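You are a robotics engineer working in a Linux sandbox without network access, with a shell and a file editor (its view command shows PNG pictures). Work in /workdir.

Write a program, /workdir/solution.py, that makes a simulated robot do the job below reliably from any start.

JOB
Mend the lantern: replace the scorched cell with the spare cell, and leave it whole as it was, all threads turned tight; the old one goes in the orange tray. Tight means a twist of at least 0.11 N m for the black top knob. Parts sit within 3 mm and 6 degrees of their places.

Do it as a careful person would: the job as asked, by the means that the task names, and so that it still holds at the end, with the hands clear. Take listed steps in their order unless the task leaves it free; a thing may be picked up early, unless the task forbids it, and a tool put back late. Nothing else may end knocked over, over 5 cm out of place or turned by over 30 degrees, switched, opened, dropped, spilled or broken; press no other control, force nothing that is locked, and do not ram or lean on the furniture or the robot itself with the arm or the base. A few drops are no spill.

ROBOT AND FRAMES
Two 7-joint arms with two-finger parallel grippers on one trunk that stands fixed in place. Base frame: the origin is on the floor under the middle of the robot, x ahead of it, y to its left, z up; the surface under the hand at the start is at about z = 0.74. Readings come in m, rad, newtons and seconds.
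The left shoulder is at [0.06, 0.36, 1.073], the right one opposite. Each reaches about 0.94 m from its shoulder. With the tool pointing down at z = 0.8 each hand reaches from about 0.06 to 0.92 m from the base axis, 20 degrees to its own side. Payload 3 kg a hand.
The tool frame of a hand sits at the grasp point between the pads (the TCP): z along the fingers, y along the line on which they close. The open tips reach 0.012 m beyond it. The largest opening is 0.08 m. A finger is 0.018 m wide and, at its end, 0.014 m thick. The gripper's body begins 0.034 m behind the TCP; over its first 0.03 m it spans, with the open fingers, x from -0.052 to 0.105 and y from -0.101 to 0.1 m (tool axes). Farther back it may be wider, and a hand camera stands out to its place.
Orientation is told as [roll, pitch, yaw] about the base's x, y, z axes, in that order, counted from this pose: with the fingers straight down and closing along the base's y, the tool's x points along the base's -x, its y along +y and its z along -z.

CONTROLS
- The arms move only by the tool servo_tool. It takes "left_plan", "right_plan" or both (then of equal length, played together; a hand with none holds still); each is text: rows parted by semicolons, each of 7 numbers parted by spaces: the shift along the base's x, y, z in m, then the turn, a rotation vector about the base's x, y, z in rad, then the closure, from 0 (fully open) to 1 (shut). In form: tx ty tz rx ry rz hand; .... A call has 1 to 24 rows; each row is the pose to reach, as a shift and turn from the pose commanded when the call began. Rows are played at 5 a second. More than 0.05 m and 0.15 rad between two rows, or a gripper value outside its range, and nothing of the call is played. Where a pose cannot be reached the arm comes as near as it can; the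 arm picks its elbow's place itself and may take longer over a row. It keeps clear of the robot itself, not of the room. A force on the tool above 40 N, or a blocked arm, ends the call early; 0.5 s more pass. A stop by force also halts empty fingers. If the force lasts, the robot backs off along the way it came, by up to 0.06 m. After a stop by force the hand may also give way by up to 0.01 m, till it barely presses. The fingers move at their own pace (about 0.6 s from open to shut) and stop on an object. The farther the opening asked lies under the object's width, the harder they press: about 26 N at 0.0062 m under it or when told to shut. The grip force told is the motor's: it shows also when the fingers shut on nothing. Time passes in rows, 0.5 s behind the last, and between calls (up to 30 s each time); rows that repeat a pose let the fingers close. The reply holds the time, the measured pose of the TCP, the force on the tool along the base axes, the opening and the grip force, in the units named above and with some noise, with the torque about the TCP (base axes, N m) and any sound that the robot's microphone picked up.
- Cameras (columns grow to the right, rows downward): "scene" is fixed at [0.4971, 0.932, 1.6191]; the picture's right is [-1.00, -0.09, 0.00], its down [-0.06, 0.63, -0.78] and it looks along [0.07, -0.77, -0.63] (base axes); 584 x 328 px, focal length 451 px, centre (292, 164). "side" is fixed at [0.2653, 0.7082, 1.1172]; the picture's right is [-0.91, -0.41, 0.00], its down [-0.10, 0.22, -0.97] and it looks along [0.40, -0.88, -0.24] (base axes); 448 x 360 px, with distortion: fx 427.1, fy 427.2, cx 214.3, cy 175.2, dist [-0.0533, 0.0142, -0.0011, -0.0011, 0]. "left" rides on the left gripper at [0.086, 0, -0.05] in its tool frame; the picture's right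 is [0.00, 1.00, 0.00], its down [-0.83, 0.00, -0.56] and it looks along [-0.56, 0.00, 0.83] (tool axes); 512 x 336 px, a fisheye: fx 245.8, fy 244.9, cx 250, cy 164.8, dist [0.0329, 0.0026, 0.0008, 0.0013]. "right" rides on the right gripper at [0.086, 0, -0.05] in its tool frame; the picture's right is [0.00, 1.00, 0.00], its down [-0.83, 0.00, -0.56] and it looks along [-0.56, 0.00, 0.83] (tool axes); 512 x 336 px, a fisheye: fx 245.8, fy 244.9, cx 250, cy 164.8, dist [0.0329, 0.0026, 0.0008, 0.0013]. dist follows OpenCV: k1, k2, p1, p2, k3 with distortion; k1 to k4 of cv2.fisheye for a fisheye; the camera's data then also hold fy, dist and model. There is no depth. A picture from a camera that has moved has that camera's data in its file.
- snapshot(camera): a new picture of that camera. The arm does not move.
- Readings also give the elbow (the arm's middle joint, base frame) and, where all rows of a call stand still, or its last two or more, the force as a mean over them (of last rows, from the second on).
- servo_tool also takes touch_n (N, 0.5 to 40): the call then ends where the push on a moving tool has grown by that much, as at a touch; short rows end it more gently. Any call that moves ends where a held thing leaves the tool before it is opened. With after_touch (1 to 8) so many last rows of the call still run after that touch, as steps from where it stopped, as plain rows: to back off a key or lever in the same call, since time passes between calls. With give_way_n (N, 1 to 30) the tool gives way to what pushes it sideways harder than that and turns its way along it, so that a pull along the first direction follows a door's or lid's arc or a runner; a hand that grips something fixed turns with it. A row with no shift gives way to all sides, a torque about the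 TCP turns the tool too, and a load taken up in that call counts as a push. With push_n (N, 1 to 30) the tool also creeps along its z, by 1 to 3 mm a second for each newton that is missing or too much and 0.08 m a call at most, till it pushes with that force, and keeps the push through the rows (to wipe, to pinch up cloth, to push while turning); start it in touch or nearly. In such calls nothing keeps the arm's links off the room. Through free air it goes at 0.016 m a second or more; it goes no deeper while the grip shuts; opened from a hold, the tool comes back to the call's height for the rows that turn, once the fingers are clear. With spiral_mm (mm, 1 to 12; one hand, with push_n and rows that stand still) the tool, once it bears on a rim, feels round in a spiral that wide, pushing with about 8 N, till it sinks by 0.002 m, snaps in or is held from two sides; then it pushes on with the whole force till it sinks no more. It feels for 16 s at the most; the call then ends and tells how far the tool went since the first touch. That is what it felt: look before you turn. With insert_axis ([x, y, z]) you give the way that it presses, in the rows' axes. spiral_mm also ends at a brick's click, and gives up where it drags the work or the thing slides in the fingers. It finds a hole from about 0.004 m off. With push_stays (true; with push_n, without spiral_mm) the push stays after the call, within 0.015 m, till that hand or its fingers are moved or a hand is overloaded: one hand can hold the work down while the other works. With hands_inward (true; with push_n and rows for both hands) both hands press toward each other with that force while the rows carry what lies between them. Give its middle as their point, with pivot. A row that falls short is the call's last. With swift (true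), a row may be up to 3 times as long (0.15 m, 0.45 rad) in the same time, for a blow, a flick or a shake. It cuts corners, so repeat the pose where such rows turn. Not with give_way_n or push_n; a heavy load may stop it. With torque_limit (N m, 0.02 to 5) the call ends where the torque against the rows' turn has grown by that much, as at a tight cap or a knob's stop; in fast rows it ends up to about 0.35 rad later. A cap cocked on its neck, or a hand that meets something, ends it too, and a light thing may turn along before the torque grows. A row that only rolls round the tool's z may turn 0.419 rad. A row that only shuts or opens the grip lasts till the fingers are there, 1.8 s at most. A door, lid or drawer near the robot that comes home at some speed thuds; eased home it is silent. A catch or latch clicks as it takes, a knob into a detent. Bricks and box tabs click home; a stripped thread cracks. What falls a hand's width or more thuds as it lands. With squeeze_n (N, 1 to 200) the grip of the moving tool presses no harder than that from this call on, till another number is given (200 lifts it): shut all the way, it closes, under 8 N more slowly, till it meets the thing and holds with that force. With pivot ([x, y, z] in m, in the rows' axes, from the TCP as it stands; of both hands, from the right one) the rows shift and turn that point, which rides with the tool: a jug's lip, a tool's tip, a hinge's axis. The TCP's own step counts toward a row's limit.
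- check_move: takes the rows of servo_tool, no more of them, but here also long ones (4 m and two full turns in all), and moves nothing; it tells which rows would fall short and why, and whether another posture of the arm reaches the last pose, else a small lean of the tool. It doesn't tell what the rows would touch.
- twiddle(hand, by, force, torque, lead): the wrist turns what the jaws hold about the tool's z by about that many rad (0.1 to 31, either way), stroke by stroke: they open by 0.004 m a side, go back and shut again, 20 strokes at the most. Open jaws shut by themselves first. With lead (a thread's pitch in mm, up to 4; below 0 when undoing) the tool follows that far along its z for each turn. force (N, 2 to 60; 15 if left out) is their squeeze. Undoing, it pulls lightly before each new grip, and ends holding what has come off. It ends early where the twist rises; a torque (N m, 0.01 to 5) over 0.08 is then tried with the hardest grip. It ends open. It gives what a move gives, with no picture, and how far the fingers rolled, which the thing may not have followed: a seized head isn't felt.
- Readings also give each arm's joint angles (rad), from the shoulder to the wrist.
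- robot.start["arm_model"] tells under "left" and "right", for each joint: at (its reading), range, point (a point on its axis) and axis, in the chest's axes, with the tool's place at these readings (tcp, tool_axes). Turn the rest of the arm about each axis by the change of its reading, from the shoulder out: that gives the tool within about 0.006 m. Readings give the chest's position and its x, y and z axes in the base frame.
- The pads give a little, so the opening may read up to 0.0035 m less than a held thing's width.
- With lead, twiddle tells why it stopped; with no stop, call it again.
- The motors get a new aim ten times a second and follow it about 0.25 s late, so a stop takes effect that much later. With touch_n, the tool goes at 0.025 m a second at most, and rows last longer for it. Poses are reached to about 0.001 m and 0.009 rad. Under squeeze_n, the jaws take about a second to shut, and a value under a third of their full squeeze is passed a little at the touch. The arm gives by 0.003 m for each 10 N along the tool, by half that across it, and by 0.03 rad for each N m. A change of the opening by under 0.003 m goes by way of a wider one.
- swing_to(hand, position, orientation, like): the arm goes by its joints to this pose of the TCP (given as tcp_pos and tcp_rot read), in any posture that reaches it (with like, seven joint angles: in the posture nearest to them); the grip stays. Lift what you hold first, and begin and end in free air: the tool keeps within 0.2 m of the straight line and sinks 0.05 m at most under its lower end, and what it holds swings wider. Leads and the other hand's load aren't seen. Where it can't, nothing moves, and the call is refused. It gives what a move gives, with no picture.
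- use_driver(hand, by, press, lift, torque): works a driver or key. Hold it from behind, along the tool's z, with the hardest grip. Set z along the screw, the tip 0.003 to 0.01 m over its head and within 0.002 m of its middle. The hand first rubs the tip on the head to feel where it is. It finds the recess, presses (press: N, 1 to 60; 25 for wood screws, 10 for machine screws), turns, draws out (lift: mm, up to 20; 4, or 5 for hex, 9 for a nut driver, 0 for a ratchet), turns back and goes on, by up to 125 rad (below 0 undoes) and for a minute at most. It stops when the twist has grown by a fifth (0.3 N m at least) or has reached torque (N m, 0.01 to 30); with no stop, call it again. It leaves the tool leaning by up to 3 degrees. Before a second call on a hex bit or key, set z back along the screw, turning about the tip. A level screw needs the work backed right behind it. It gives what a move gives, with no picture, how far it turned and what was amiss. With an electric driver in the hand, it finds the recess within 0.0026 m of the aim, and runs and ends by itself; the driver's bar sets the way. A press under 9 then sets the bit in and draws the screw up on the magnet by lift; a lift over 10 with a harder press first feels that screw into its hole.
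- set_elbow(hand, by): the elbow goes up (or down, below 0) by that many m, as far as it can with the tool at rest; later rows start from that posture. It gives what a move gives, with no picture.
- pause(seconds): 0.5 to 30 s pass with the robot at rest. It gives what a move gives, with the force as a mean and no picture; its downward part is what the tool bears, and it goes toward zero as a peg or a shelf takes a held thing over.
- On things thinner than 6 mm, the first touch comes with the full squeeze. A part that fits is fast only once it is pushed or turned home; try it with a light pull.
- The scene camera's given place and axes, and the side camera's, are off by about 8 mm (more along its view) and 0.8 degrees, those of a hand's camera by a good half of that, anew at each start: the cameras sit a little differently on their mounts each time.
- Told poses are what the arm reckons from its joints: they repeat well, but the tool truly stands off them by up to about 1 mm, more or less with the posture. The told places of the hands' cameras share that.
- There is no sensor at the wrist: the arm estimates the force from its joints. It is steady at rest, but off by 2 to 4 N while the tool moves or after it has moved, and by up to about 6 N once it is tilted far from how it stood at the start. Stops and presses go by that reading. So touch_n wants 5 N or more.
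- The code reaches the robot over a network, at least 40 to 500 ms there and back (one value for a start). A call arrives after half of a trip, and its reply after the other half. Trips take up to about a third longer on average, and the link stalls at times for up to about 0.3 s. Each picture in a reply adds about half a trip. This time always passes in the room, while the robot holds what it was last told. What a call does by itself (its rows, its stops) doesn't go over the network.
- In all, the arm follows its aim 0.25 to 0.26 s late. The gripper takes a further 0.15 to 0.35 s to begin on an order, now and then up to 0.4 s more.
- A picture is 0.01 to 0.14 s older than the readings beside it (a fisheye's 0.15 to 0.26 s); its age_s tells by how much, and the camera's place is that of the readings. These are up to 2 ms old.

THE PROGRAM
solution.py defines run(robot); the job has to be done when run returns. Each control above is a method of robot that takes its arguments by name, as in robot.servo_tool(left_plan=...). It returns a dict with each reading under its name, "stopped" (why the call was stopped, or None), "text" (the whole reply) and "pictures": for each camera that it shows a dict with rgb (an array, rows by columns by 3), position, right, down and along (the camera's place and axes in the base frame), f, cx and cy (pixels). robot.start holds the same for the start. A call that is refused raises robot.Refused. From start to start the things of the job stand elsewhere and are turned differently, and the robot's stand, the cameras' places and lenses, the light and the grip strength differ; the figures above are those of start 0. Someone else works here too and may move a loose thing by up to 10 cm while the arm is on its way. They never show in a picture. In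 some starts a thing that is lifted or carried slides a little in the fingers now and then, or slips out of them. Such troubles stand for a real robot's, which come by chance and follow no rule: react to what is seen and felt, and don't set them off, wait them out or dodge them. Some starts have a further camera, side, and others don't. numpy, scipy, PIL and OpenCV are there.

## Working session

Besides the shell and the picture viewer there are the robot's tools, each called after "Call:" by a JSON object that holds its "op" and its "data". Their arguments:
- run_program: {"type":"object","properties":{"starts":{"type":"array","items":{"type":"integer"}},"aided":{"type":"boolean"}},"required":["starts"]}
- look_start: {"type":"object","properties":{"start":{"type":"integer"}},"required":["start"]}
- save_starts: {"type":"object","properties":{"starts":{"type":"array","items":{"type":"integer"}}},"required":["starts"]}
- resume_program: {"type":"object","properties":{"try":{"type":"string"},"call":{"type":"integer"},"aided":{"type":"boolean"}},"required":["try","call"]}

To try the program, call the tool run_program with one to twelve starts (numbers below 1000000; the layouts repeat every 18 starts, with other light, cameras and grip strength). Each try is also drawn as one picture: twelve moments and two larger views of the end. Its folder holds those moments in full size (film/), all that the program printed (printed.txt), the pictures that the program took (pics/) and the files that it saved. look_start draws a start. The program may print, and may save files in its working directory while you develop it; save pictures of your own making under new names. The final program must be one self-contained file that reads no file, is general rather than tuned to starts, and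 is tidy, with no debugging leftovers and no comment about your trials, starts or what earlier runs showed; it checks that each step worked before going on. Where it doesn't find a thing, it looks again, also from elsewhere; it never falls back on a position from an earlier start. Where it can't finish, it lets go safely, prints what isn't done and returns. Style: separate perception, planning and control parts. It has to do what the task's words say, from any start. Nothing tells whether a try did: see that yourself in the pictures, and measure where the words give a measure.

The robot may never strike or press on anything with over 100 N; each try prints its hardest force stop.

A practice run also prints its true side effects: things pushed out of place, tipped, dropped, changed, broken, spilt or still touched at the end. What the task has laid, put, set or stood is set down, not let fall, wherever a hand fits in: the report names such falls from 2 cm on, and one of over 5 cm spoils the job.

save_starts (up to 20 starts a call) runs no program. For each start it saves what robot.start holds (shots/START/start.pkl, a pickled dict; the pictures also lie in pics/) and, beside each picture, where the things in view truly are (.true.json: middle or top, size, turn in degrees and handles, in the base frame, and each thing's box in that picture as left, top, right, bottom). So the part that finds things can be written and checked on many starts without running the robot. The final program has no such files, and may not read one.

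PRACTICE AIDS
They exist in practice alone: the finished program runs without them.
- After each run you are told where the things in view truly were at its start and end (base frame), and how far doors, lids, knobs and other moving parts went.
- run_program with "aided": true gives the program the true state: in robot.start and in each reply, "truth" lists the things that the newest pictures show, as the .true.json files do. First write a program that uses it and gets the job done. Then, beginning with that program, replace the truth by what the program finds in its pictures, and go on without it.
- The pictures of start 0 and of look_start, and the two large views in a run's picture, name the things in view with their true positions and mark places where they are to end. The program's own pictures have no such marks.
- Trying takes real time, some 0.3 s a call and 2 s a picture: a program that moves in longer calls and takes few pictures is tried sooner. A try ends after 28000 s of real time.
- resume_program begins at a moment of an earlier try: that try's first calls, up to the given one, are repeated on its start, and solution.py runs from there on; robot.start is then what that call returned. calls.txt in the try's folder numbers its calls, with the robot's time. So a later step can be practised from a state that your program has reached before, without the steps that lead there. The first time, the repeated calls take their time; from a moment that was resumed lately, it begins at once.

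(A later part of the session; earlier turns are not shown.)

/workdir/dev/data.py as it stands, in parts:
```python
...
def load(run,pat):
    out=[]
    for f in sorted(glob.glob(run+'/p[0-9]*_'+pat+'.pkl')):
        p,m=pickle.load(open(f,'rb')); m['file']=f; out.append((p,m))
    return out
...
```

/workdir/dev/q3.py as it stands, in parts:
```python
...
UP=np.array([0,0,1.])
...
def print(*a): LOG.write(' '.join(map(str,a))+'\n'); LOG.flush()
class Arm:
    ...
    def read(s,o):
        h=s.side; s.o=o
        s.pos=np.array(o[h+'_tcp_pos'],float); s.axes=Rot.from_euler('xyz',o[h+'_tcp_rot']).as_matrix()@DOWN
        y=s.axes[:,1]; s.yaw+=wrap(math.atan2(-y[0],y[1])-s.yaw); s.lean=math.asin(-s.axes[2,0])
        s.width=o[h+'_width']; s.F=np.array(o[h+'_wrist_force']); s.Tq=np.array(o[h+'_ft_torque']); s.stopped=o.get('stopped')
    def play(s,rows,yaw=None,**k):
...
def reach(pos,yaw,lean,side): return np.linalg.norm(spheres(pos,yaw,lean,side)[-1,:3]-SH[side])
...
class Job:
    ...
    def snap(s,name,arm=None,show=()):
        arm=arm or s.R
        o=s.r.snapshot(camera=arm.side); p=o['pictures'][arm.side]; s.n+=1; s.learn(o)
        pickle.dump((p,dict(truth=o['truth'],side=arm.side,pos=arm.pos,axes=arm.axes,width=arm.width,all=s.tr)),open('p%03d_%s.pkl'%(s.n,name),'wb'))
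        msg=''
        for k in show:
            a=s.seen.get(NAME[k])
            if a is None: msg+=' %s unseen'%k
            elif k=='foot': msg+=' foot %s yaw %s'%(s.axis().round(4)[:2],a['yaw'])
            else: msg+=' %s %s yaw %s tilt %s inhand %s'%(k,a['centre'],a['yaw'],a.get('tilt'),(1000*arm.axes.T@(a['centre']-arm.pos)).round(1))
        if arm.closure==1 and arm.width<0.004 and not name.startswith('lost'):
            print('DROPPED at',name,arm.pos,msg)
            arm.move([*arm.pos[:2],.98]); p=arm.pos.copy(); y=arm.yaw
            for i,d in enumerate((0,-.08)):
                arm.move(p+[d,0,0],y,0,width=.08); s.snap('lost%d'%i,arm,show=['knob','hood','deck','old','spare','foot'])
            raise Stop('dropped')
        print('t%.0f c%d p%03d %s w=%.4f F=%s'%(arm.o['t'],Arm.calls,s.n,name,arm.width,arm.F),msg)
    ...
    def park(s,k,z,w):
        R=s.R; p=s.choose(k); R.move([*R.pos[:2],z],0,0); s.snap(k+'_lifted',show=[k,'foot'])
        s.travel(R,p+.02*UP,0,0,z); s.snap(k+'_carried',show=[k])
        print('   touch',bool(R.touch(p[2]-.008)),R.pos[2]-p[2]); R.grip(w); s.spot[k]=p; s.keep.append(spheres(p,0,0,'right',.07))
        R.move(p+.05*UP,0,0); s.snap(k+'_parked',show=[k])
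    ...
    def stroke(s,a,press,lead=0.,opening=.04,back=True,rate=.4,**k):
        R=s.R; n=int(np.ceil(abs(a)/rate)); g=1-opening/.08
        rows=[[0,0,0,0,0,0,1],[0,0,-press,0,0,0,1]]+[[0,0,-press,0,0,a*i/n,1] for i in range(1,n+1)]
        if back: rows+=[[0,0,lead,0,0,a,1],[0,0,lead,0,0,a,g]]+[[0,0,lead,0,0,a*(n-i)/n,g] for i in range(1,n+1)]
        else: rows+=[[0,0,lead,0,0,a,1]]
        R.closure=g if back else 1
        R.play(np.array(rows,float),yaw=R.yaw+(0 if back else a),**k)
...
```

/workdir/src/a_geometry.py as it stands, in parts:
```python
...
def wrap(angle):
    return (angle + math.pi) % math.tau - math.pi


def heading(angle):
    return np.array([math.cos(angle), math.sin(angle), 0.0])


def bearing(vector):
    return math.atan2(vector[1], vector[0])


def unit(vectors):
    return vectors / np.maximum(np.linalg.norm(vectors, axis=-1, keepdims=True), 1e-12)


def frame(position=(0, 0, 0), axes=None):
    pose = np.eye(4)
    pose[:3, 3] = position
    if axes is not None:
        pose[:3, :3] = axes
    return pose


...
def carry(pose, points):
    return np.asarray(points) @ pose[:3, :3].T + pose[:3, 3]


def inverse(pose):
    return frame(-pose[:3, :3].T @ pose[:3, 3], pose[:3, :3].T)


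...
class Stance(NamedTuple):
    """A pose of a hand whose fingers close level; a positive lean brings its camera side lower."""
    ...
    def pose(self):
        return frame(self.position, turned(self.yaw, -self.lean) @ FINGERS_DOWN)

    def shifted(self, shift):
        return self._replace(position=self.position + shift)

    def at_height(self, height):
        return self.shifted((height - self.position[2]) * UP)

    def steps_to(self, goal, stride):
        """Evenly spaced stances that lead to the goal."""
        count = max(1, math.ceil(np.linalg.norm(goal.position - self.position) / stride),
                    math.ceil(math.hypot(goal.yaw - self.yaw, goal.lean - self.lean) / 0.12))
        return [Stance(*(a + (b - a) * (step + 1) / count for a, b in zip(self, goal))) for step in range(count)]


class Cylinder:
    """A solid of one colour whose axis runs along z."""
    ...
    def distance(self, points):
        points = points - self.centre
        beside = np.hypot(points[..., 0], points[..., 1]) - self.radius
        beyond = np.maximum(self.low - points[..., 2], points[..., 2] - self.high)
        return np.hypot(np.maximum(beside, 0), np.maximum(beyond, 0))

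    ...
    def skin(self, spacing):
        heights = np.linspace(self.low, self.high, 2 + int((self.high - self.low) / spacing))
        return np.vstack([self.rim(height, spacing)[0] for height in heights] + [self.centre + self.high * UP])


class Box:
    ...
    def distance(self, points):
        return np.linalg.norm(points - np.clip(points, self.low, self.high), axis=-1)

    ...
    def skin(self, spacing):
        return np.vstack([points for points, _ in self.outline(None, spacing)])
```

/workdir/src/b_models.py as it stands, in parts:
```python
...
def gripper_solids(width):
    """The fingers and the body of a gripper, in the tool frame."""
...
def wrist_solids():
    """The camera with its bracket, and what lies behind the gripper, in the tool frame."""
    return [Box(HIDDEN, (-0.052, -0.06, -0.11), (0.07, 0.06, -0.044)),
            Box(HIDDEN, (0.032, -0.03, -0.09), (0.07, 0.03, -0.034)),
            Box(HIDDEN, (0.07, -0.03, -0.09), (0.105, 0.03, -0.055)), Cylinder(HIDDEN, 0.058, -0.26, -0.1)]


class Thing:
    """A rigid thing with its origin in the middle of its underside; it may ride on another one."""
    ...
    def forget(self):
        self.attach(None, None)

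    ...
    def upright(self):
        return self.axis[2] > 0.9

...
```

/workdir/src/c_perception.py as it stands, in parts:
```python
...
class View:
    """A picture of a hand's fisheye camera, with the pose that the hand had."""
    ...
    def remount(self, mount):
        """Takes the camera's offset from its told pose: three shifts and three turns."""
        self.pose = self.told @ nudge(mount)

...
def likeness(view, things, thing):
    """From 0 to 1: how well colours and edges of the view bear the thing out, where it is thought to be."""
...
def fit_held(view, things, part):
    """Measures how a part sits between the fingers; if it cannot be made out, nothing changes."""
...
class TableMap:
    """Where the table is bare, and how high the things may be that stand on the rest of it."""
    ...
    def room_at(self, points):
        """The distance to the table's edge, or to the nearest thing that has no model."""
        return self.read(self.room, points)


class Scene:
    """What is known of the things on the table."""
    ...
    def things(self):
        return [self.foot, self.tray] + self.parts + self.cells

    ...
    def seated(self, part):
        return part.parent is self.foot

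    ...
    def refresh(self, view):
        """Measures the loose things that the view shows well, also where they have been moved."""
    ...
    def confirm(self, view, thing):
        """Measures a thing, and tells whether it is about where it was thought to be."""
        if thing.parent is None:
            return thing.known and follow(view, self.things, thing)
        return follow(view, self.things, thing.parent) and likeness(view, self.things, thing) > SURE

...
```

```bash
cd /workdir && cat > src/d_planning.py <<'E'
# ======================================================================================
# Planning
# ======================================================================================

SHOULDERS = {'right': np.array([0.06, -0.36, 1.073]), 'left': np.array([0.06, 0.36, 1.073])}
HOMES = {'right': Stance(np.array([0.42, -0.44, 1.1]), 0.0), 'left': Stance(np.array([0.42, 0.44, 1.1]), 0.0)}
REACH = 0.712  # of the wrist joint, from the shoulder
ROLL_RANGE = 2.7  # either way from the middle of the last joint's range
LEANS = math.radians(-50), math.radians(40)  # beyond these the gripper's body meets the table
CRUISE = TABLE + 0.165  # above all the things
CARRY = TABLE + 0.04  # a part is carried this low, where nothing is in its way
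MARGIN = 0.015
STROKE = 3.9
TIGHTENING_STROKE = 1.35


def other_side(side):
    return 'left' if side == 'right' else 'right'


def azimuth(side, point):
    return bearing(point - SHOULDERS[side])


def middle_yaw(side, point):
    """The yaw at which a hand over the point has its last joint in the middle of its range."""
    return azimuth(side, point) + (math.pi / 4 if side == 'right' else -math.pi / 4)


def unwound(side, stance):
    middle = middle_yaw(side, stance.position)
    return stance._replace(yaw=middle + wrap(stance.yaw - middle))


def wrist(side, stance):
    along = stance.pose[:3, 2]
    behind = stance.position - 0.207 * along
    inward = SHOULDERS[side] - behind
    return behind + 0.088 * unit(inward - along * (inward @ along))


def slack(side, stance):
    """How much farther the arm could reach."""
    return REACH - np.linalg.norm(wrist(side, stance) - SHOULDERS[side])


def within_reach(side, stance):
    while slack(side, stance) < 0.01:
        stance = stance.shifted(-0.005 * heading(azimuth(side, stance.position)))
    return stance


def looking_at(side, point, turn, lean, distance):
    """A stance whose camera faces the point; the turn counts from the arm's own direction."""
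    stance = Stance(point, azimuth(side, point) + turn, lean)
    return unwound(side, within_reach(side, stance.shifted(-stance.pose[:3, :3] @ (CAMERA + distance * GAZE))))


def upright_lean(part):
    """The lean at which the hand that holds a part has it upright."""
    return math.atan2(-part.local[0, 2], -part.local[2, 2])


def nearest(stances, stance):
    return min(stances, key=lambda other: np.linalg.norm(other.pose - stance.pose))


class Hull:
    """The room that a hand takes up, with its forearm and with what it holds."""

    def __init__(self, side, width, load=None):
        self.side = side
        self.pieces = [(np.eye(4), gripper_solids(width) + wrist_solids())]
        if load:
            self.pieces.append((load.local, load.solids))
        self.skin = np.vstack([carry(local, solid.skin(0.01 if isinstance(solid, Cylinder) else 1))
                               for local, solids in self.pieces for solid in solids])

    def gaps(self, stance, points):
        """The distance of each point from it."""
        joint = wrist(self.side, stance)
        forearm = SHOULDERS[self.side] - joint
        share = np.clip((points - joint) @ forearm / (forearm @ forearm), 0, 1)
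        gaps = [np.linalg.norm(points - joint - share[..., None] * forearm, axis=-1) - 0.07]
        for local, solids in self.pieces:
            inside = carry(inverse(stance.pose @ local), points)
            gaps += [solid.distance(inside) for solid in solids]
        return np.min(gaps, axis=0)

    def clearance(self, stance, points):
        close = np.linalg.norm(points - stance.position, axis=1) < 0.35
        return self.gaps(stance, points[close]).min(initial=1.0)

    def lowered_to(self, stance, floor):
        """The stance at the height where the hull's lowest point is on a floor."""
        return stance.shifted((floor - carry(stance.pose, self.skin)[:, 2].min()) * UP)


class Planner:
    """Chooses stances and routes from what is known of the scene; its lists have the best stance first."""

    def __init__(self, scene):
        self.scene = scene

    def obstacles(self, ignored=()):
        roots = [thing for thing in self.scene.loose if thing not in ignored]
        points = [carry(thing.pose, thing.skin) for thing in self.scene.things if any(map(thing.rides_on, roots))]
        return np.vstack(points + [self.scene.map.points if self.scene.map else np.zeros((0, 3))])

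    def ranked(self, hull, options, ignored=()):
        """Of (stance, drawback) pairs, the stances that are in reach and touch nothing."""
        points, scored = self.obstacles(ignored), []
        for stance, drawback in options:
            stance, spare_reach = unwound(hull.side, stance), slack(hull.side, stance)
            if spare_reach > 0 and abs(stance.yaw - middle_yaw(hull.side, stance.position)) < ROLL_RANGE:
                clearance = hull.clearance(stance, points)
                cramped = max(0, spare_reach - 0.33)
                if clearance > 0.002:
                    scored.append((drawback + cramped - min(clearance, 0.03), stance))
        return [stance for _, stance in sorted(scored, key=lambda option: option[0])]

    def route(self, hull, start, goal, floor):
        """Stances from over the start to over the goal that keep above a floor and clear of all things."""
        points = self.obstacles()
        if floor < CRUISE:
            start = start.at_height(goal.position[2])
        path = [start] + [within_reach(hull.side, step) for step in start.steps_to(goal, 0.03)[:-1]] + [goal]
        heights = []
        for stance in path:
            height = max(stance.position[2], hull.lowered_to(stance, floor).position[2])
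            while hull.clearance(stance.at_height(height), points) < MARGIN and height < 1.1:
                height += 0.005
            heights.append(height)
        return [stance.at_height(height) for stance, height in zip(path, ndimage.maximum_filter1d(heights, 3))]

    # ---- where to look from

    @staticmethod
    def surveys(side):
        outward = np.sign(SHOULDERS[side][1])
        return [Stance(np.array([0.56, outward * y, 1.1]), 0.0, -0.25) for y in (0.35, 0.0)]

    def lookouts(self, side, point):
        """Stances that show the table round a point from several sides, and then all of it."""
        point = np.array([*point[:2], TABLE + 0.03])
        return [looking_at(side, point, turn, lean, 0.27)
                for turn, lean in ((0, -0.15), (1.3, 0), (-1.3, 0), (math.pi, -0.3))] + self.surveys(side)

    def calibration_views(self, side):
        top = self.scene.foot.position + ROD_TOP * UP
        slanted = [looking_at(side, top - 0.06 * UP, turn, lean, 0.2)
                   for turn, lean in ((-1.4, 0), (-0.2, -0.35), (0.9, 0.2), (1.8, -0.1))]
        return slanted + [within_reach(side, Stance(top, middle_yaw(side, top) + turn)) for turn in (2, 0, -2)]

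    # ---- which arm

    def lantern_side(self):
        highest = Stance(self.scene.foot.position + (ROD_TOP + MARGIN + self.scene.hood.grip_height) * UP, 0)
        return 'right' if slack('right', highest) > 0 else 'left'

    def tray_side(self):
        return 'right' if slack('right', self.tray_stance('right')) > 0.005 else 'left'

    def tray_stance(self, side):
        """About how a hand stands when it lays a cell in the tray."""
        outward = azimuth(side, self.scene.tray.position)
        return Stance(self.scene.tray.position + 0.03 * UP - 0.018 * heading(outward), outward + math.pi, -CELL_LEAN)

    # ---- taking

    def opening(self, part):
        between_cells = part.lean and self.scene.seated(part)
        return min(0.08, part.grip_width + (0.014 if between_cells else 0.024))

    @staticmethod
    def standing_grasp(part, base, yaw):
        return Stance(base + part.grip_height * UP - (0.003 if part.lean else 0) * heading(yaw), yaw, part.lean)

    def slot_yaw(self, slot):
        """A hand comes at a cell's slot from outside, facing the rod."""
        return self.scene.foot.yaw + bearing(slot) + math.pi

    def grasps(self, side, part, ignored=()):
        hull = Hull(side, self.opening(part))
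        turns = np.radians(np.arange(-180, 180, 15))
        natural = azimuth(side, part.position)
        if part.lean and self.scene.seated(part):
            options = [(self.standing_grasp(part, part.position, self.slot_yaw(part.seat)), 0)]
        elif part.upright:
            options = [(self.standing_grasp(part, part.position, natural + turn), 0.005 * abs(turn)) for turn in turns]
        elif part.upside_down:
            options = [(Stance(part.grip_point, natural + turn, CELL_LEAN), 0.005 * abs(turn)) for turn in turns]
        else:  # the more the hand leans over its top end, the nearer to upright it can turn it
            options = [(Stance(part.grip_point, bearing(part.axis) + flip, lean), 0.02 * lean * math.cos(flip))
                       for flip in (0, math.pi) for lean in np.radians((-50, -25, 0, 20, 35))]
        own = carry(part.pose, part.skin)
        options = [(stance.at_height(max(stance.position[2], hull.lowered_to(stance, TABLE + 0.002).position[2])), drawback)
                   for stance, drawback in options]
        return self.ranked(hull, [option for option in options if hull.clearance(option[0], own) > 0.001],
                           (part.parent or part, *ignored))

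    def taker(self, part, side, ignored=()):
        """The arm that can take a part, that one if possible; None if neither can."""
        return next((each for each in (side, other_side(side)) if self.grasps(each, part, ignored)), None)

    def blocker(self, part):
        """A part that has to be moved before this one can be taken, or None."""
        return next((other for other in self.scene.loose if isinstance(other, Part) and other is not part
                     and self.taker(part, 'right', [other]) and self.taker(other, 'right')), None)

    # ---- setting down

    @staticmethod
    def setting(hull, part, spot, yaw, lean):
        """The stance that brings a held part down on a surface, with its middle over a spot."""
        stance = Stance(spot, yaw, lean)
        middle = carry(stance.pose @ part.local, part.height / 2 * UP)
        return hull.lowered_to(stance.shifted(spot - middle), spot[2])

    def reserved(self):
        """The hulls and stances for which later steps need room."""
        scene, foot = self.scene, self.scene.foot
        side = self.lantern_side()
        needs = [(side, Stance(foot.position + 0.1 * UP, azimuth(side, foot.position)))]
        for part in (thing for thing in scene.loose if isinstance(thing, Part)):
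            needs += [(side, grasp) for grasp in self.grasps(side, part)[:1]]
        if scene.old.parent is not scene.tray:
            needs.append((self.tray_side(), self.tray_stance(self.tray_side())))
        if not scene.seated(scene.spare):
            for slot in SLOTS if scene.spare.seat is None else [scene.spare.seat]:
                grasp = self.standing_grasp(scene.spare, carry(foot.pose, slot), self.slot_yaw(slot))
                needs += [(each, grasp) for each in {side, self.tray_side()} if slack(each, grasp) > 0]
        return [(Hull(each, 0.07), stance) for each, stance in needs]

    def parkings(self, side, part, taker):
        """Stances that set a held part down out of the way, where the taker can reach it."""
        lean = np.clip(upright_lean(part), *LEANS)
        stands = abs(upright_lean(part) - lean) < part.righting_tilt
        turn = math.pi * (lean < -0.3)
        if not stands:  # it is laid with its top toward the taker, who can then stand it up
            way = np.sign(upright_lean(part))
            lean, turn = np.clip(upright_lean(part) - way * part.fallen_tilt, *LEANS), math.pi * (way > 0)
        radius = max(np.abs(part.skin[:, 0]).max(), 0 if stands else part.height / 2)
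        spots = np.stack(np.meshgrid(np.arange(0.48, 0.8, 0.02), np.arange(-0.56, 0.3, 0.02), [TABLE]), -1).reshape(-1, 3)
        spots = spots[self.scene.map.room_at(spots) > radius + 0.03]
        column = Cylinder(HIDDEN, radius, 0, part.height).skin(0.025)
        gaps = np.min([hull.gaps(stance, spots[:, None] + column).min(axis=1) for hull, stance in self.reserved()], axis=0)
        hull, options = Hull(side, 2 * radius + 0.024, part), []
        for spot, gap in zip(spots, gaps):
            outward = azimuth(taker, spot)
            if 0.05 < slack(taker, self.standing_grasp(part, spot, outward)) < 0.33:
                detour = abs(np.linalg.norm(spot - self.scene.foot.position) - 0.17)
                options.append((self.setting(hull, part, spot, outward + turn, lean), 0.05 * detour + max(0, 0.03 - gap)))
        return self.ranked(hull, options)

    def layings(self, side, cell):
        """Stances that lay a held cell in the tray."""
        tray, hull, options = self.scene.tray, Hull(side, 0.03, cell), []
        outward = azimuth(side, tray.position)
        for lean, turn, inward in itertools.product(np.radians(np.arange(-40, 36, 5)),
                                                    np.radians(np.arange(0, 360, 20)), (0, 0.012)):
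            steepness = abs(abs(upright_lean(cell) - lean) - math.pi / 2)
            if steepness < 0.55:
                spot = tray.position + TRAY_FLOOR * UP - inward * heading(outward)
                options.append((self.setting(hull, cell, spot, outward + turn, lean), 0.02 * steepness + 0.2 * inward))
        return self.ranked(hull, options)

    def seatings(self, side, part):
        """Stances that hold a part in its seat, if possible turned the way it was."""
        foot, lean = self.scene.foot, upright_lean(part)
        if part.lean:
            yaws = [self.slot_yaw(part.seat)]
        elif part is self.scene.knob:
            yaws = [middle_yaw(side, foot.position) + 0.5]
        else:
            own_yaw = bearing((Stance(foot.position, 0, lean).pose @ part.local)[:3, 0])
            yaws = [foot.yaw - own_yaw, azimuth(side, foot.position)]
        options = []
        for rank, yaw in enumerate(yaws):
            stance = Stance(carry(foot.pose, part.seat), yaw, lean)
            options.append((stance.shifted(-stance.pose[:3, :3] @ part.local[:3, 3]), 0.02 * rank))
        return self.ranked(Hull(side, 0.03), options, [foot])

    # ---- turning the knob

    def stroke_start(self, side, way):
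        return middle_yaw(side, self.scene.foot.position) - way * STROKE / 2

    def tightening_start(self, side):
        """A yaw from which the camera has the lantern's handle in view for a whole stroke."""
        foot = self.scene.foot
        starts = middle_yaw(side, foot.position) + np.array([-1.0, 0.7, 2.4])
        return min(starts, key=lambda start: abs(wrap(start - TIGHTENING_STROKE / 2 - foot.yaw)))
E
cat > src/e_control.py <<'E'
# ======================================================================================
# Control
# ======================================================================================

ROWS = 23  # in one call, before the repeated last one
HOVER = 0.05
TOUCH = 6  # N
TIGHT = 0.11  # N m
ATTEMPTS = 8
HOPS = 0.0012 * np.array([(0, 0, 0), (1, 0, 0), (-1, 0, 0), (0, 1, 0), (0, -1, 0)])


class Mishap(Exception):
    """A step has gone wrong; it may be tried again."""


class Arm:
    """One arm, with its readings, its camera and what it holds."""

    def __init__(self, robot, side):
        self.robot, self.side = robot, side
        self.hand = Thing('hand', [])
        self.load = None
        self.mount = None  # of the camera, once it is calibrated
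        self.closure = 0.0
        self.read(robot.start)

    def read(self, reply):
        position = np.array(reply[self.side + '_tcp_pos'], float)
        axes = Rotation.from_euler('xyz', reply[self.side + '_tcp_rot']).as_matrix() @ FINGERS_DOWN
        self.hand.put(frame(position, axes))
        self.stance = unwound(self.side, Stance(position, bearing(axes[:, 1]) - math.pi / 2, math.asin(-axes[2, 0])))
        self.width = reply[self.side + '_width']
        self.twist = reply[self.side + '_ft_torque'][2]

    @property
    def hull(self):
        return Hull(self.side, self.width, self.load)

    def look(self):
        picture = self.robot.snapshot(camera=self.side)['pictures'][self.side]
        gripper = Thing('gripper', gripper_solids(self.width))
        gripper.put(self.hand.pose)
        return View(picture, gripper, np.zeros(6) if self.mount is None else self.mount)

    def send(self, tool, rows, **limits):
        plan = '; '.join(' '.join(f'{value:.5f}' for value in (*row, self.closure)) for row in rows)
        try:
            return tool(**{self.side + '_plan': plan}, **limits)
        except self.robot.Refused as refusal:
            raise Mishap(f'a move was refused: {refusal}') from refusal

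    def play(self, rows, **limits):
        """Plays rows of a shift and a turn, and tells whether one of the limits ended them."""
        reply = self.send(self.robot.servo_tool, rows, **limits)
        self.read(reply)
        stopped = reply['stopped'] or ''
        if self.load and (self.width < 0.008 or 'left the tool' in stopped):
            lost, self.load = self.load, None
            lost.forget()
            raise Mishap(f'the {lost.name} has slipped out of the fingers')
        if stopped and not limits:
            raise Mishap(stopped)
        return bool(stopped)

    def rows_through(self, stances):
        rows, turn = [], np.zeros(3)
        for stance in stances:
            short = Rotation.from_matrix(stance.pose[:3, :3] @ self.hand.pose[:3, :3].T).as_rotvec()
            turn = min(short, short - math.tau * unit(short), key=lambda way: np.linalg.norm(way - turn))
            rows.append([*(stance.position - self.stance.position), *turn])
        return rows

    def steps_along(self, path, stride):
        return [step for start, goal in zip([self.stance] + path, path) for step in start.steps_to(goal, stride)]

    def reaches(self, path):
        steps = self.steps_along(path, 0.03)
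        chosen = np.unique(np.linspace(0, len(steps) - 1, ROWS + 1).round().astype(int))
        return 'fall short' not in self.send(self.robot.check_move, self.rows_through([steps[i] for i in chosen]))['text']

    def follow(self, path, stride=0.03):
        steps = self.steps_along(path, stride)
        for first in range(0, len(steps), ROWS):
            leg = steps[first:first + ROWS]
            self.play(self.rows_through(leg + leg[-1:]))
            if np.linalg.norm(self.stance.position - leg[-1].position) > 0.008:
                raise Mishap(f'the {self.side} arm has fallen short')

    def settle(self, goal):
        """Goes to a stance close by, exactly; what counts is the underside of its load."""
        point = self.load.local[:3, 3] if self.load else np.zeros(3)
        self.follow([goal], 0.015)
        for _ in range(3):
            error = carry(goal.pose, point) - carry(self.hand.pose, point)
            if np.linalg.norm(error[:2]) < 0.0004 and abs(error[2]) < 0.001:
                break
            self.play([[*error, 0, 0, 0]])

    def rise(self, distance):
        self.follow([self.stance.shifted(distance * UP)], 0.015)

    def lower(self, height):
        """Goes straight down to a height, and tells whether it touched something on the way."""
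        depth = self.stance.position[2] - height
        legs = math.ceil(depth / (ROWS * 0.003))
        for _ in range(legs):
            shifts = np.linspace(0, depth / legs, math.ceil(depth / legs / 0.003) + 1)[1:]
            if self.play([[0, 0, -shift, 0, 0, 0] for shift in (*shifts, shifts[-1])], touch_n=TOUCH):
                return True
        return False

    def roll(self, angle, press=0.0, rise=0.0):
        """Turns about the upright tool, pressed down by so much meanwhile, and ends so much higher."""
        angles = np.linspace(0, angle, math.ceil(abs(angle) / 0.4) + 1)
        self.play([[0, 0, -press, 0, 0, each] for each in angles] + [[0, 0, rise, 0, 0, angle]])

    def open(self, opening):
        self.closure = 1 - min(opening, 0.08) / 0.08
        self.play([np.zeros(6)])

    def grip(self, part):
        self.open(0)
        if not -0.005 < self.width - part.grip_width < 0.003:
            raise Mishap(f'the fingers have missed the {part.name}')

    def take(self, part):
        """Notes that the part in the fingers now goes with the hand, midway between them."""
        across = self.hand.pose[:3, 1]
        part.put(frame(across * (across @ (self.stance.position - part.grip_point))) @ part.pose, self.hand)
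        self.load = part

    def release(self):
        self.load = None
        if self.closure == 1:
            self.open(max(0.03, self.width + 0.012))


class Mender:
    """Does the job step by step, with one arm at work at a time."""

    def __init__(self, robot):
        self.arms = {side: Arm(robot, side) for side in SHOULDERS}
        self.arm = self.arms['left']
        self.scene = Scene()
        self.planner = Planner(self.scene)
        self.undone = 0.0  # how far the knob is turned from tight
        self.lantern_yaw = None  # as it was found

    def steps(self):
        scene = self.scene
        return [('find the things', self.survey),
                ('take the knob off', partial(self.set_aside, scene.knob)),
                ('take the hood off', partial(self.set_aside, scene.hood)),
                ('take the lamp deck off', partial(self.set_aside, scene.deck)),
                ('tell which cell is scorched', self.identify),
                ('lay the scorched cell in the tray', self.dispose),
                ('put the spare cell in', partial(self.put_in, scene.spare)),
                ('put the lamp deck back', partial(self.put_in, scene.deck)),
                ('put the hood back', partial(self.put_in, scene.hood)),
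                ('screw the knob tight', self.screw_on),
                ('leave the lantern facing as it did', self.straighten),
                ('check the work', self.inspect)]

    def attempt(self, step):
        """Tries a step until it works, each time with an empty hand; tells whether it did."""
        for _ in range(ATTEMPTS):
            try:
                self.empty_hand()
                step()
                return True
            except Mishap as mishap:
                print(f'Trouble: {mishap}.')
        return False

    def empty_hand(self):
        if self.arm.load:
            self.park(self.arm.load, self.arm.side)
        self.arm.release()

    def retire(self):
        """Lets go of what is still held, and takes the hand away."""
        with suppress(Mishap):
            self.empty_hand()
        with suppress(Mishap):
            if self.arm.load:
                self.arm.lower(TABLE)
            self.arm.release()
            self.arm.rise(HOVER)
            self.travel(HOMES[self.arm.side])

    # ---- moving

    def route(self, goal, floor):
        return self.planner.route(self.arm.hull, self.arm.stance, goal, floor)

    def travel(self, goal, floor=CRUISE):
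        """Brings the hand over a stance, as near to it as is safe."""
        self.arm.follow(self.route(goal, floor))

    def use(self, side):
        if side != self.arm.side:
            self.travel(HOMES[self.arm.side])
            self.arm = self.arms[side]

    def approach(self, goals, floor):
        """Brings the hand over the first goal that it can reach, with that goal in view, and returns it."""
        for goal in goals[:30]:
            path = self.route(goal._replace(lean=min(goal.lean, 0.3)), floor)
            if self.arm.reaches(path + [path[-1]._replace(lean=goal.lean), goal]):
                self.arm.follow(path)
                return goal
        raise Mishap(f'the {self.arm.side} arm has no way there')

    def close_in(self, plan, thing, gap=None, opening=None):
        """Brings the hand over the best stance of a plan, and returns that stance.

        It looks at the thing on arrival and, if a gap is given, again from that close.
        """
        floor = CARRY if self.arm.load else CRUISE
        for _ in range(4):
            goal = self.approach(plan(), floor)
            if not self.check(thing):
                continue
            goal = nearest(plan() or [goal], goal)
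            if opening:
                self.arm.open(opening)
            self.travel(goal, floor)
            if gap is None:
                return goal
            if not self.arm.lower(goal.position[2] + gap) and self.check(thing):
                return nearest(plan() or [goal], goal)
        raise Mishap('things are not where they were seen')

    # ---- looking

    def views_from(self, stances):
        for stance in stances:
            path = self.route(stance, CRUISE)
            if self.arm.reaches(path):
                self.arm.follow(path)
                yield self.arm.look()

    def check(self, thing):
        """Measures all that is in view, and tells whether it is where it was; a missing thing is searched for."""
        before = {other: other.middle for other in self.scene.loose}
        view = self.arm.look()
        if self.arm.load:
            fit_held(view, self.scene.things, self.arm.load)
        self.scene.refresh(view)
        if thing and not self.scene.confirm(view, thing):
            self.search(thing)
            return False
        return all(np.linalg.norm(other.middle - was) < 0.012 for other, was in before.items())

    def search(self, thing):
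        near = thing.middle if thing.known else self.arm.stance.position
        for side in [self.arm.side] if self.arm.load else [self.arm.side, other_side(self.arm.side)]:
            self.use(side)
            for view in self.views_from(self.planner.lookouts(side, near)):
                self.scene.refresh(view)
                if self.scene.spot(view, thing):
                    return
        raise Mishap(f'the {thing.name} is not to be seen')

    def locate(self, thing):
        if not thing.known:
            self.search(thing)

    def calibrate(self):
        """Finds the true mount of the working arm's camera, and returns the views that it took."""
        scene = self.scene
        views = list(self.views_from(self.planner.calibration_views(self.arm.side)))
        mount = calibrate(views, scene.things, scene.foot) if len(views) > 3 else None
        if mount is None or sum(likeness(view, scene.things, scene.foot) < SURE for view in views) > 1:
            self.search(scene.foot)
            raise Mishap('the views of the lantern do not agree')
        self.arm.mount = mount
        return views

    def survey(self):
        scene = self.scene
        self.use('right')
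        views = list(self.views_from(self.planner.surveys('right')))
        if not any(scene.spot(view, scene.foot) for view in views):
            self.search(scene.foot)
        self.use('right')
        scene.map = TableMap(views, scene.things)
        close_views = self.calibrate()
        self.lantern_yaw = scene.foot.yaw
        for view in views:
            view.remount(self.arm.mount)
        views += close_views
        for thing in (scene.tray, scene.spare):
            if not any(scene.spot(view, thing) for view in views):
                self.search(thing)
        scene.map = TableMap(views, scene.things)

    def identify(self):
        scene = self.scene
        for view in self.views_from(self.planner.lookouts(self.arm.side, scene.foot.position)):
            if scene.spot(view, scene.foot) and scene.identify(view):
                return
        raise Mishap('no cell looks scorched')

    # ---- taking and setting down

    def reach_round(self, part, plan):
        """Brings the open fingers round a part, in the best stance of a plan."""
        if self.arm.mount is None:
            self.calibrate()
        grasp = self.close_in(plan, part, HOVER, self.planner.opening(part))
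        self.arm.settle(grasp.shifted(HOVER * UP))
        self.arm.lower(grasp.position[2])
        if self.arm.stance.position[2] > grasp.position[2] + 0.004:
            raise Mishap(f'the fingers have met something over the {part.name}')
        self.arm.settle(grasp)

    def pick(self, part):
        if part is self.scene.knob and self.scene.seated(part):
            self.unscrew()
        else:
            self.reach_round(part, partial(self.planner.grasps, self.arm.side, part))
            self.arm.grip(part)
            self.arm.take(part)
        self.arm.follow(self.route(self.arm.stance, CARRY)[-1:], 0.015)
        self.check(None)

    def fetch(self, part, side, upright):
        """Ends with the part in that hand and, if asked, gripped as it stood; it may be set down on the way."""
        for _ in range(5):
            self.locate(part)
            taker = self.planner.taker(part, side)
            if taker is None:
                self.clear_way(part)
                continue
            self.use(taker)
            self.pick(part)
            if taker == side and not (upright and abs(upright_lean(part) - part.lean) > 0.07 or upright and not self.stood):
                return
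            self.park(part, side)
        raise Mishap(f'the {part.name} is hard to get hold of')
E
```

```text
(no output)
```

```bash
cd /workdir && wc -l src/* && cat src/a_geometry.py src/b_models.py
```

```text
  183 src/a_geometry.py
  169 src/b_models.py
  517 src/c_perception.py
  293 src/d_planning.py
  342 src/e_control.py
 1504 total
"""Mend the lantern: swap its scorched cell for the spare one, and put the old one in the tray.

The file has five parts: geometry, the models of the things, perception, planning and control.
Lengths are in metres, angles in radians, and poses are 4 x 4 matrices in the robot's base frame.
"""
import itertools
import math
from functools import cached_property, partial
from typing import NamedTuple

import cv2
import numpy as np
from scipy import ndimage
from scipy.spatial.transform import Rotation

# ======================================================================================
# Geometry
# ======================================================================================

TABLE = 0.74
UP = np.array([0.0, 0.0, 1.0])
FINGERS_DOWN = np.diag([-1.0, 1.0, -1.0])


def wrap(angle):
    return (angle + math.pi) % math.tau - math.pi


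def heading(angle):
    return np.array([math.cos(angle), math.sin(angle), 0.0])


def bearing(vector):
    return math.atan2(vector[1], vector[0])


def unit(vectors):
    return vectors / np.maximum(np.linalg.norm(vectors, axis=-1, keepdims=True), 1e-12)


def frame(position=(0, 0, 0), axes=None):
    pose = np.eye(4)
    pose[:3, 3] = position
    if axes is not None:
        pose[:3, :3] = axes
    return pose


def turned(yaw, pitch=0.0):
    return Rotation.from_euler('yz', [pitch, yaw]).as_matrix()


def nudge(twist):
    """The small motion given by three shifts and a rotation vector."""
    return frame(twist[:3], Rotation.from_rotvec(twist[3:6]).as_matrix())


def carry(pose, points):
    return np.asarray(points) @ pose[:3, :3].T + pose[:3, 3]


def inverse(pose):
    return frame(-pose[:3, :3].T @ pose[:3, 3], pose[:3, :3].T)


def solve(residuals, spread, softness, guess):
    """Improves a guess by robust Gauss-Newton steps; each unknown is expected to be 0 within its spread."""
    spread, guess = np.array(spread, float), guess.copy()
    free = np.flatnonzero(spread)
    prior = spread[free] ** -2
    for _ in range(4):
        error = residuals(guess)
        slopes = np.column_stack([(residuals(guess + 1e-5 * np.eye(len(guess))[i]) - error) / 1e-5 for i in free])
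        weight = 0.1 / (softness ** 2 + error ** 2)  # neighbouring residuals repeat each other's errors
        guess[free] -= np.linalg.solve(slopes.T * weight @ slopes + np.diag(prior),
                                       slopes.T @ (weight * error) + prior * guess[free])
    return guess


def slab(origin, rays, low, high):
    """Distances at which rays enter and leave the space between two parallel planes."""
    rays = np.where(np.abs(rays) < 1e-9, 1e-9, rays)
    first, second = (low - origin) / rays, (high - origin) / rays
    return np.minimum(first, second), np.maximum(first, second)


def line(start, end, spacing):
    """Points along a line, and its direction at each."""
    count = max(1, round(np.linalg.norm(end - start) / spacing))
    points = start + np.outer((np.arange(count) + 0.5) / count, end - start)
    return points, np.tile(unit(end - start), (count, 1))


class Stance(NamedTuple):
    """A pose of a hand whose fingers close level; a positive lean brings its camera side lower."""
    position: np.ndarray
    yaw: float
    lean: float = 0.0

    @property
    def pose(self):
        return frame(self.position, turned(self.yaw, -self.lean) @ FINGERS_DOWN)

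    def shifted(self, shift):
        return self._replace(position=self.position + shift)

    def at_height(self, height):
        return self.shifted((height - self.position[2]) * UP)

    def steps_to(self, goal, stride):
        """Evenly spaced stances that lead to the goal."""
        count = max(1, math.ceil(np.linalg.norm(goal.position - self.position) / stride),
                    math.ceil(math.hypot(goal.yaw - self.yaw, goal.lean - self.lean) / 0.12))
        return [Stance(*(a + (b - a) * (step + 1) / count for a, b in zip(self, goal))) for step in range(count)]


class Cylinder:
    """A solid of one colour whose axis runs along z."""

    def __init__(self, colour, radius, low, high, centre=(0, 0, 0)):
        self.colour, self.radius, self.low, self.high = colour, radius, low, high
        self.centre = np.array(centre, float)

    def hit(self, origin, rays):
        origin = origin - self.centre
        flat = np.maximum(rays[:, 0] ** 2 + rays[:, 1] ** 2, 1e-12)
        middle = -(rays[:, :2] @ origin[:2]) / flat
        square = middle ** 2 - (origin[:2] @ origin[:2] - self.radius ** 2) / flat
        half = np.sqrt(np.maximum(square, 0))
        near, far = slab(origin[2], rays[:, 2], self.low, self.high)
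        near, far = np.maximum(near, middle - half), np.minimum(far, middle + half)
        return np.where((square > 0) & (near < far) & (near > 0), near, np.inf)

    def distance(self, points):
        points = points - self.centre
        beside = np.hypot(points[..., 0], points[..., 1]) - self.radius
        beyond = np.maximum(self.low - points[..., 2], points[..., 2] - self.high)
        return np.hypot(np.maximum(beside, 0), np.maximum(beyond, 0))

    def rim(self, height, spacing):
        angles = np.linspace(0, math.tau, max(8, round(math.tau * self.radius / spacing)), endpoint=False)
        outward = np.column_stack([np.cos(angles), np.sin(angles), 0 * angles])
        return self.centre + self.radius * outward + height * UP, np.cross(UP, outward)

    def outline(self, eye, spacing):
        """The curves that may show as edges from the eye."""
        curves = [self.rim(self.low, spacing), self.rim(self.high, spacing)]
        distance = np.linalg.norm((eye - self.centre)[:2])
        if distance > self.radius:
            for side in (-1, 1):
                angle = bearing(eye - self.centre) + side * math.acos(self.radius / distance)
                foot = self.centre + self.radius * heading(angle)
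                curves.append(line(foot + self.low * UP, foot + self.high * UP, spacing))
        return curves

    def skin(self, spacing):
        heights = np.linspace(self.low, self.high, 2 + int((self.high - self.low) / spacing))
        return np.vstack([self.rim(height, spacing)[0] for height in heights] + [self.centre + self.high * UP])


class Box:
    """A solid of one colour between two corners."""

    def __init__(self, colour, corner, opposite):
        self.colour = colour
        self.low, self.high = np.minimum(corner, opposite), np.maximum(corner, opposite)

    def hit(self, origin, rays):
        near, far = slab(origin, rays, self.low, self.high)
        near, far = near.max(axis=1), far.min(axis=1)
        return np.where((near < far) & (near > 0), near, np.inf)

    def distance(self, points):
        return np.linalg.norm(points - np.clip(points, self.low, self.high), axis=-1)

    def outline(self, eye, spacing):
        corners = np.array(list(itertools.product(*zip(self.low, self.high))))
        return [line(a, b, spacing) for a, b in itertools.combinations(corners, 2) if np.count_nonzero(a - b) == 1]

    def skin(self, spacing):
        return np.vstack([points for points, _ in self.outline(None, spacing)])


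# ======================================================================================
# Models of the things
# ======================================================================================

GREEN, WHITE, GREY, DARK, PURPLE, RED, BROWN, ORANGE, BARE, OTHER, HIDDEN = range(11)

FLOOR = 0.014  # height of the foot's inner floor, on which cells and hood stand
SLEEVE_TOP = 0.042
ROD_TOP = 0.131
SLOTS = [0.017 * heading(math.radians(angle)) + FLOOR * UP for angle in (30, 150, 270)]
THREAD_LEAD = 0.001 / math.tau  # the knob's rise for each radian
THREAD_ANGLE = 6.15 * math.tau  # from tight to off
TRAY_SIZE = np.array([0.128, 0.098, 0.027])
TRAY_FLOOR = 0.004
CELL_LEAN = math.radians(35)  # a hand that takes a cell leans away from the rod
CAMERA = np.array([0.086, 0, -0.05])  # in the tool frame
GAZE = np.array([-0.56, 0, 0.83])


def good_cell_solids():
    return [Cylinder(PURPLE, 0.009, 0, 0.0539), Cylinder(RED, 0.009, 0.0539, 0.0644),
            Cylinder(WHITE, 0.0066, 0.0644, 0.065)]


def scorched_cell_solids():
    return [Cylinder(BROWN, 0.009, 0, 0.0538), Cylinder(DARK, 0.009, 0.0538, 0.0643)]


def unknown_cell_solids():
    return [Cylinder(HIDDEN, 0.009, 0, 0.065)]


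def foot_solids():
    sleeves = [Cylinder(DARK, 0.012, 0, SLEEVE_TOP - FLOOR, slot) for slot in SLOTS]
    return [Cylinder(GREEN, 0.0399, 0.0012, 0.0136), Cylinder(GREEN, 0.0367, 0.0136, 0.0217),
            Box(GREEN, (-0.0911, -0.0103, 0.0005), (-0.036, 0.0103, 0.0241)),
            Box(RED, (-0.0621, -0.0049, 0.0241), (-0.0463, 0.0049, 0.0246)),
            Cylinder(WHITE, 0.0028, FLOOR, ROD_TOP)] + sleeves


def hood_solids():
    return [Cylinder(GREEN, 0.0319, 0, 0.0725), Cylinder(GREEN, 0.028, 0.0725, 0.0757),
            Cylinder(WHITE, 0.0259, 0.0757, 0.1064), Cylinder(GREEN, 0.0263, 0.1064, 0.1097)]


def deck_solids():
    return [Cylinder(GREEN, 0.027, 0, 0.0043), Cylinder(WHITE, 0.0109, 0.0043, 0.0343)]


def knob_solids():
    return [Cylinder(DARK, 0.0086, 0, 0.010), Cylinder(DARK, 0.015, 0.010, 0.0197)]


def tray_solids():
    x, y, height = TRAY_SIZE * (0.5, 0.5, 1)
    walls = [Box(ORANGE, (side * inner[0], side * inner[1], 0), (side * x, side * y, height))
             for side in (-1, 1) for inner in ((x - 0.003, -y), (-x, y - 0.003))]
    return walls + [Box(ORANGE, (-x, -y, 0), (x, y, TRAY_FLOOR))]


def gripper_solids(width):
    """The fingers and the body of a gripper, in the tool frame."""
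    solids = [Box(HIDDEN, (-0.032, -0.105, -0.1), (0.032, 0.105, -0.035))]
    for side in (-1, 1):
        for inner, outer, back, front in ((0, 0.0145, -0.010, 0.011), (0.006, 0.021, -0.021, -0.006),
                                          (0.011, 0.028, -0.036, -0.018)):
            solids.append(Box(HIDDEN, (-0.01, side * (width / 2 + inner), back),
                              (0.01, side * (width / 2 + outer), front)))
    return solids


def wrist_solids():
    """The camera with its bracket, and what lies behind the gripper, in the tool frame."""
    return [Box(HIDDEN, (-0.052, -0.06, -0.11), (0.07, 0.06, -0.044)),
            Box(HIDDEN, (0.032, -0.03, -0.09), (0.07, 0.03, -0.034)),
            Box(HIDDEN, (0.07, -0.03, -0.09), (0.105, 0.03, -0.055)), Cylinder(HIDDEN, 0.058, -0.26, -0.1)]


class Thing:
    """A rigid thing with its origin in the middle of its underside; it may ride on another one."""

    def __init__(self, name, solids, rests=((0, 0),)):
        self.name, self.solids = name, solids
        self.rests = rests  # the (yaw, tilt) pairs in which it is looked for on the table
        self.parent = self.local = None

    def put(self, pose, parent=None):
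        self.attach(parent, pose if parent is None else inverse(parent.pose) @ pose)

    def attach(self, parent, local):
        self.parent, self.local = parent, local

    def forget(self):
        self.attach(None, None)

    def rides_on(self, other):
        return self is other or (self.parent is not None and self.parent.rides_on(other))

    def distance(self, points):
        points = carry(inverse(self.pose), points)
        return np.min([solid.distance(points) for solid in self.solids], axis=0)

    @cached_property
    def skin(self):
        """Points all over it, in its own frame."""
        return np.vstack([solid.skin(0.01) for solid in self.solids])

    @cached_property
    def height(self):
        return self.skin[:, 2].max()

    @property
    def known(self):
        return self.local is not None and (self.parent is None or self.parent.known)

    @property
    def pose(self):
        return self.local if self.parent is None else self.parent.pose @ self.local

    @property
    def position(self):
        return self.pose[:3, 3]

    @property
    def axis(self):
        return self.pose[:3, 2]

    @property
    def yaw(self):
        return bearing(self.pose[:3, 0])

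    @property
    def middle(self):
        return self.position + self.axis * self.height / 2

    @property
    def upright(self):
        return self.axis[2] > 0.9

    @property
    def upside_down(self):
        return self.axis[2] < -0.9


class Part(Thing):
    """A round piece of the lantern."""

    def __init__(self, name, solids, seat, entry, grip_height, lean=0.0, fallen_tilt=math.pi / 2):
        lying = [(yaw, fallen_tilt) for yaw in np.arange(12) * math.tau / 12]
        super().__init__(name, solids, [(0, 0), (0, math.pi)] + lying)
        self.seat = seat  # its place in the frame of the foot
        self.entry = entry  # the height over its seat at which it meets the lantern
        self.grip_height, self.lean = grip_height, lean  # how a hand takes it when it stands
        self.fallen_tilt = fallen_tilt
        self.righting_tilt = math.atan(solids[0].radius / self.height)  # let go with less tilt, it stands

    @property
    def grip_level(self):
        """Where the fingers take it now, along its axis."""
        return 0.004 if self.upside_down else self.grip_height

    @property
    def grip_point(self):
        return self.position + self.grip_level * self.axis

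    @property
    def grip_width(self):
        return 2 * max(solid.radius for solid in self.solids
                       if solid.low - 0.01 < self.grip_level < solid.high + 0.01)
```

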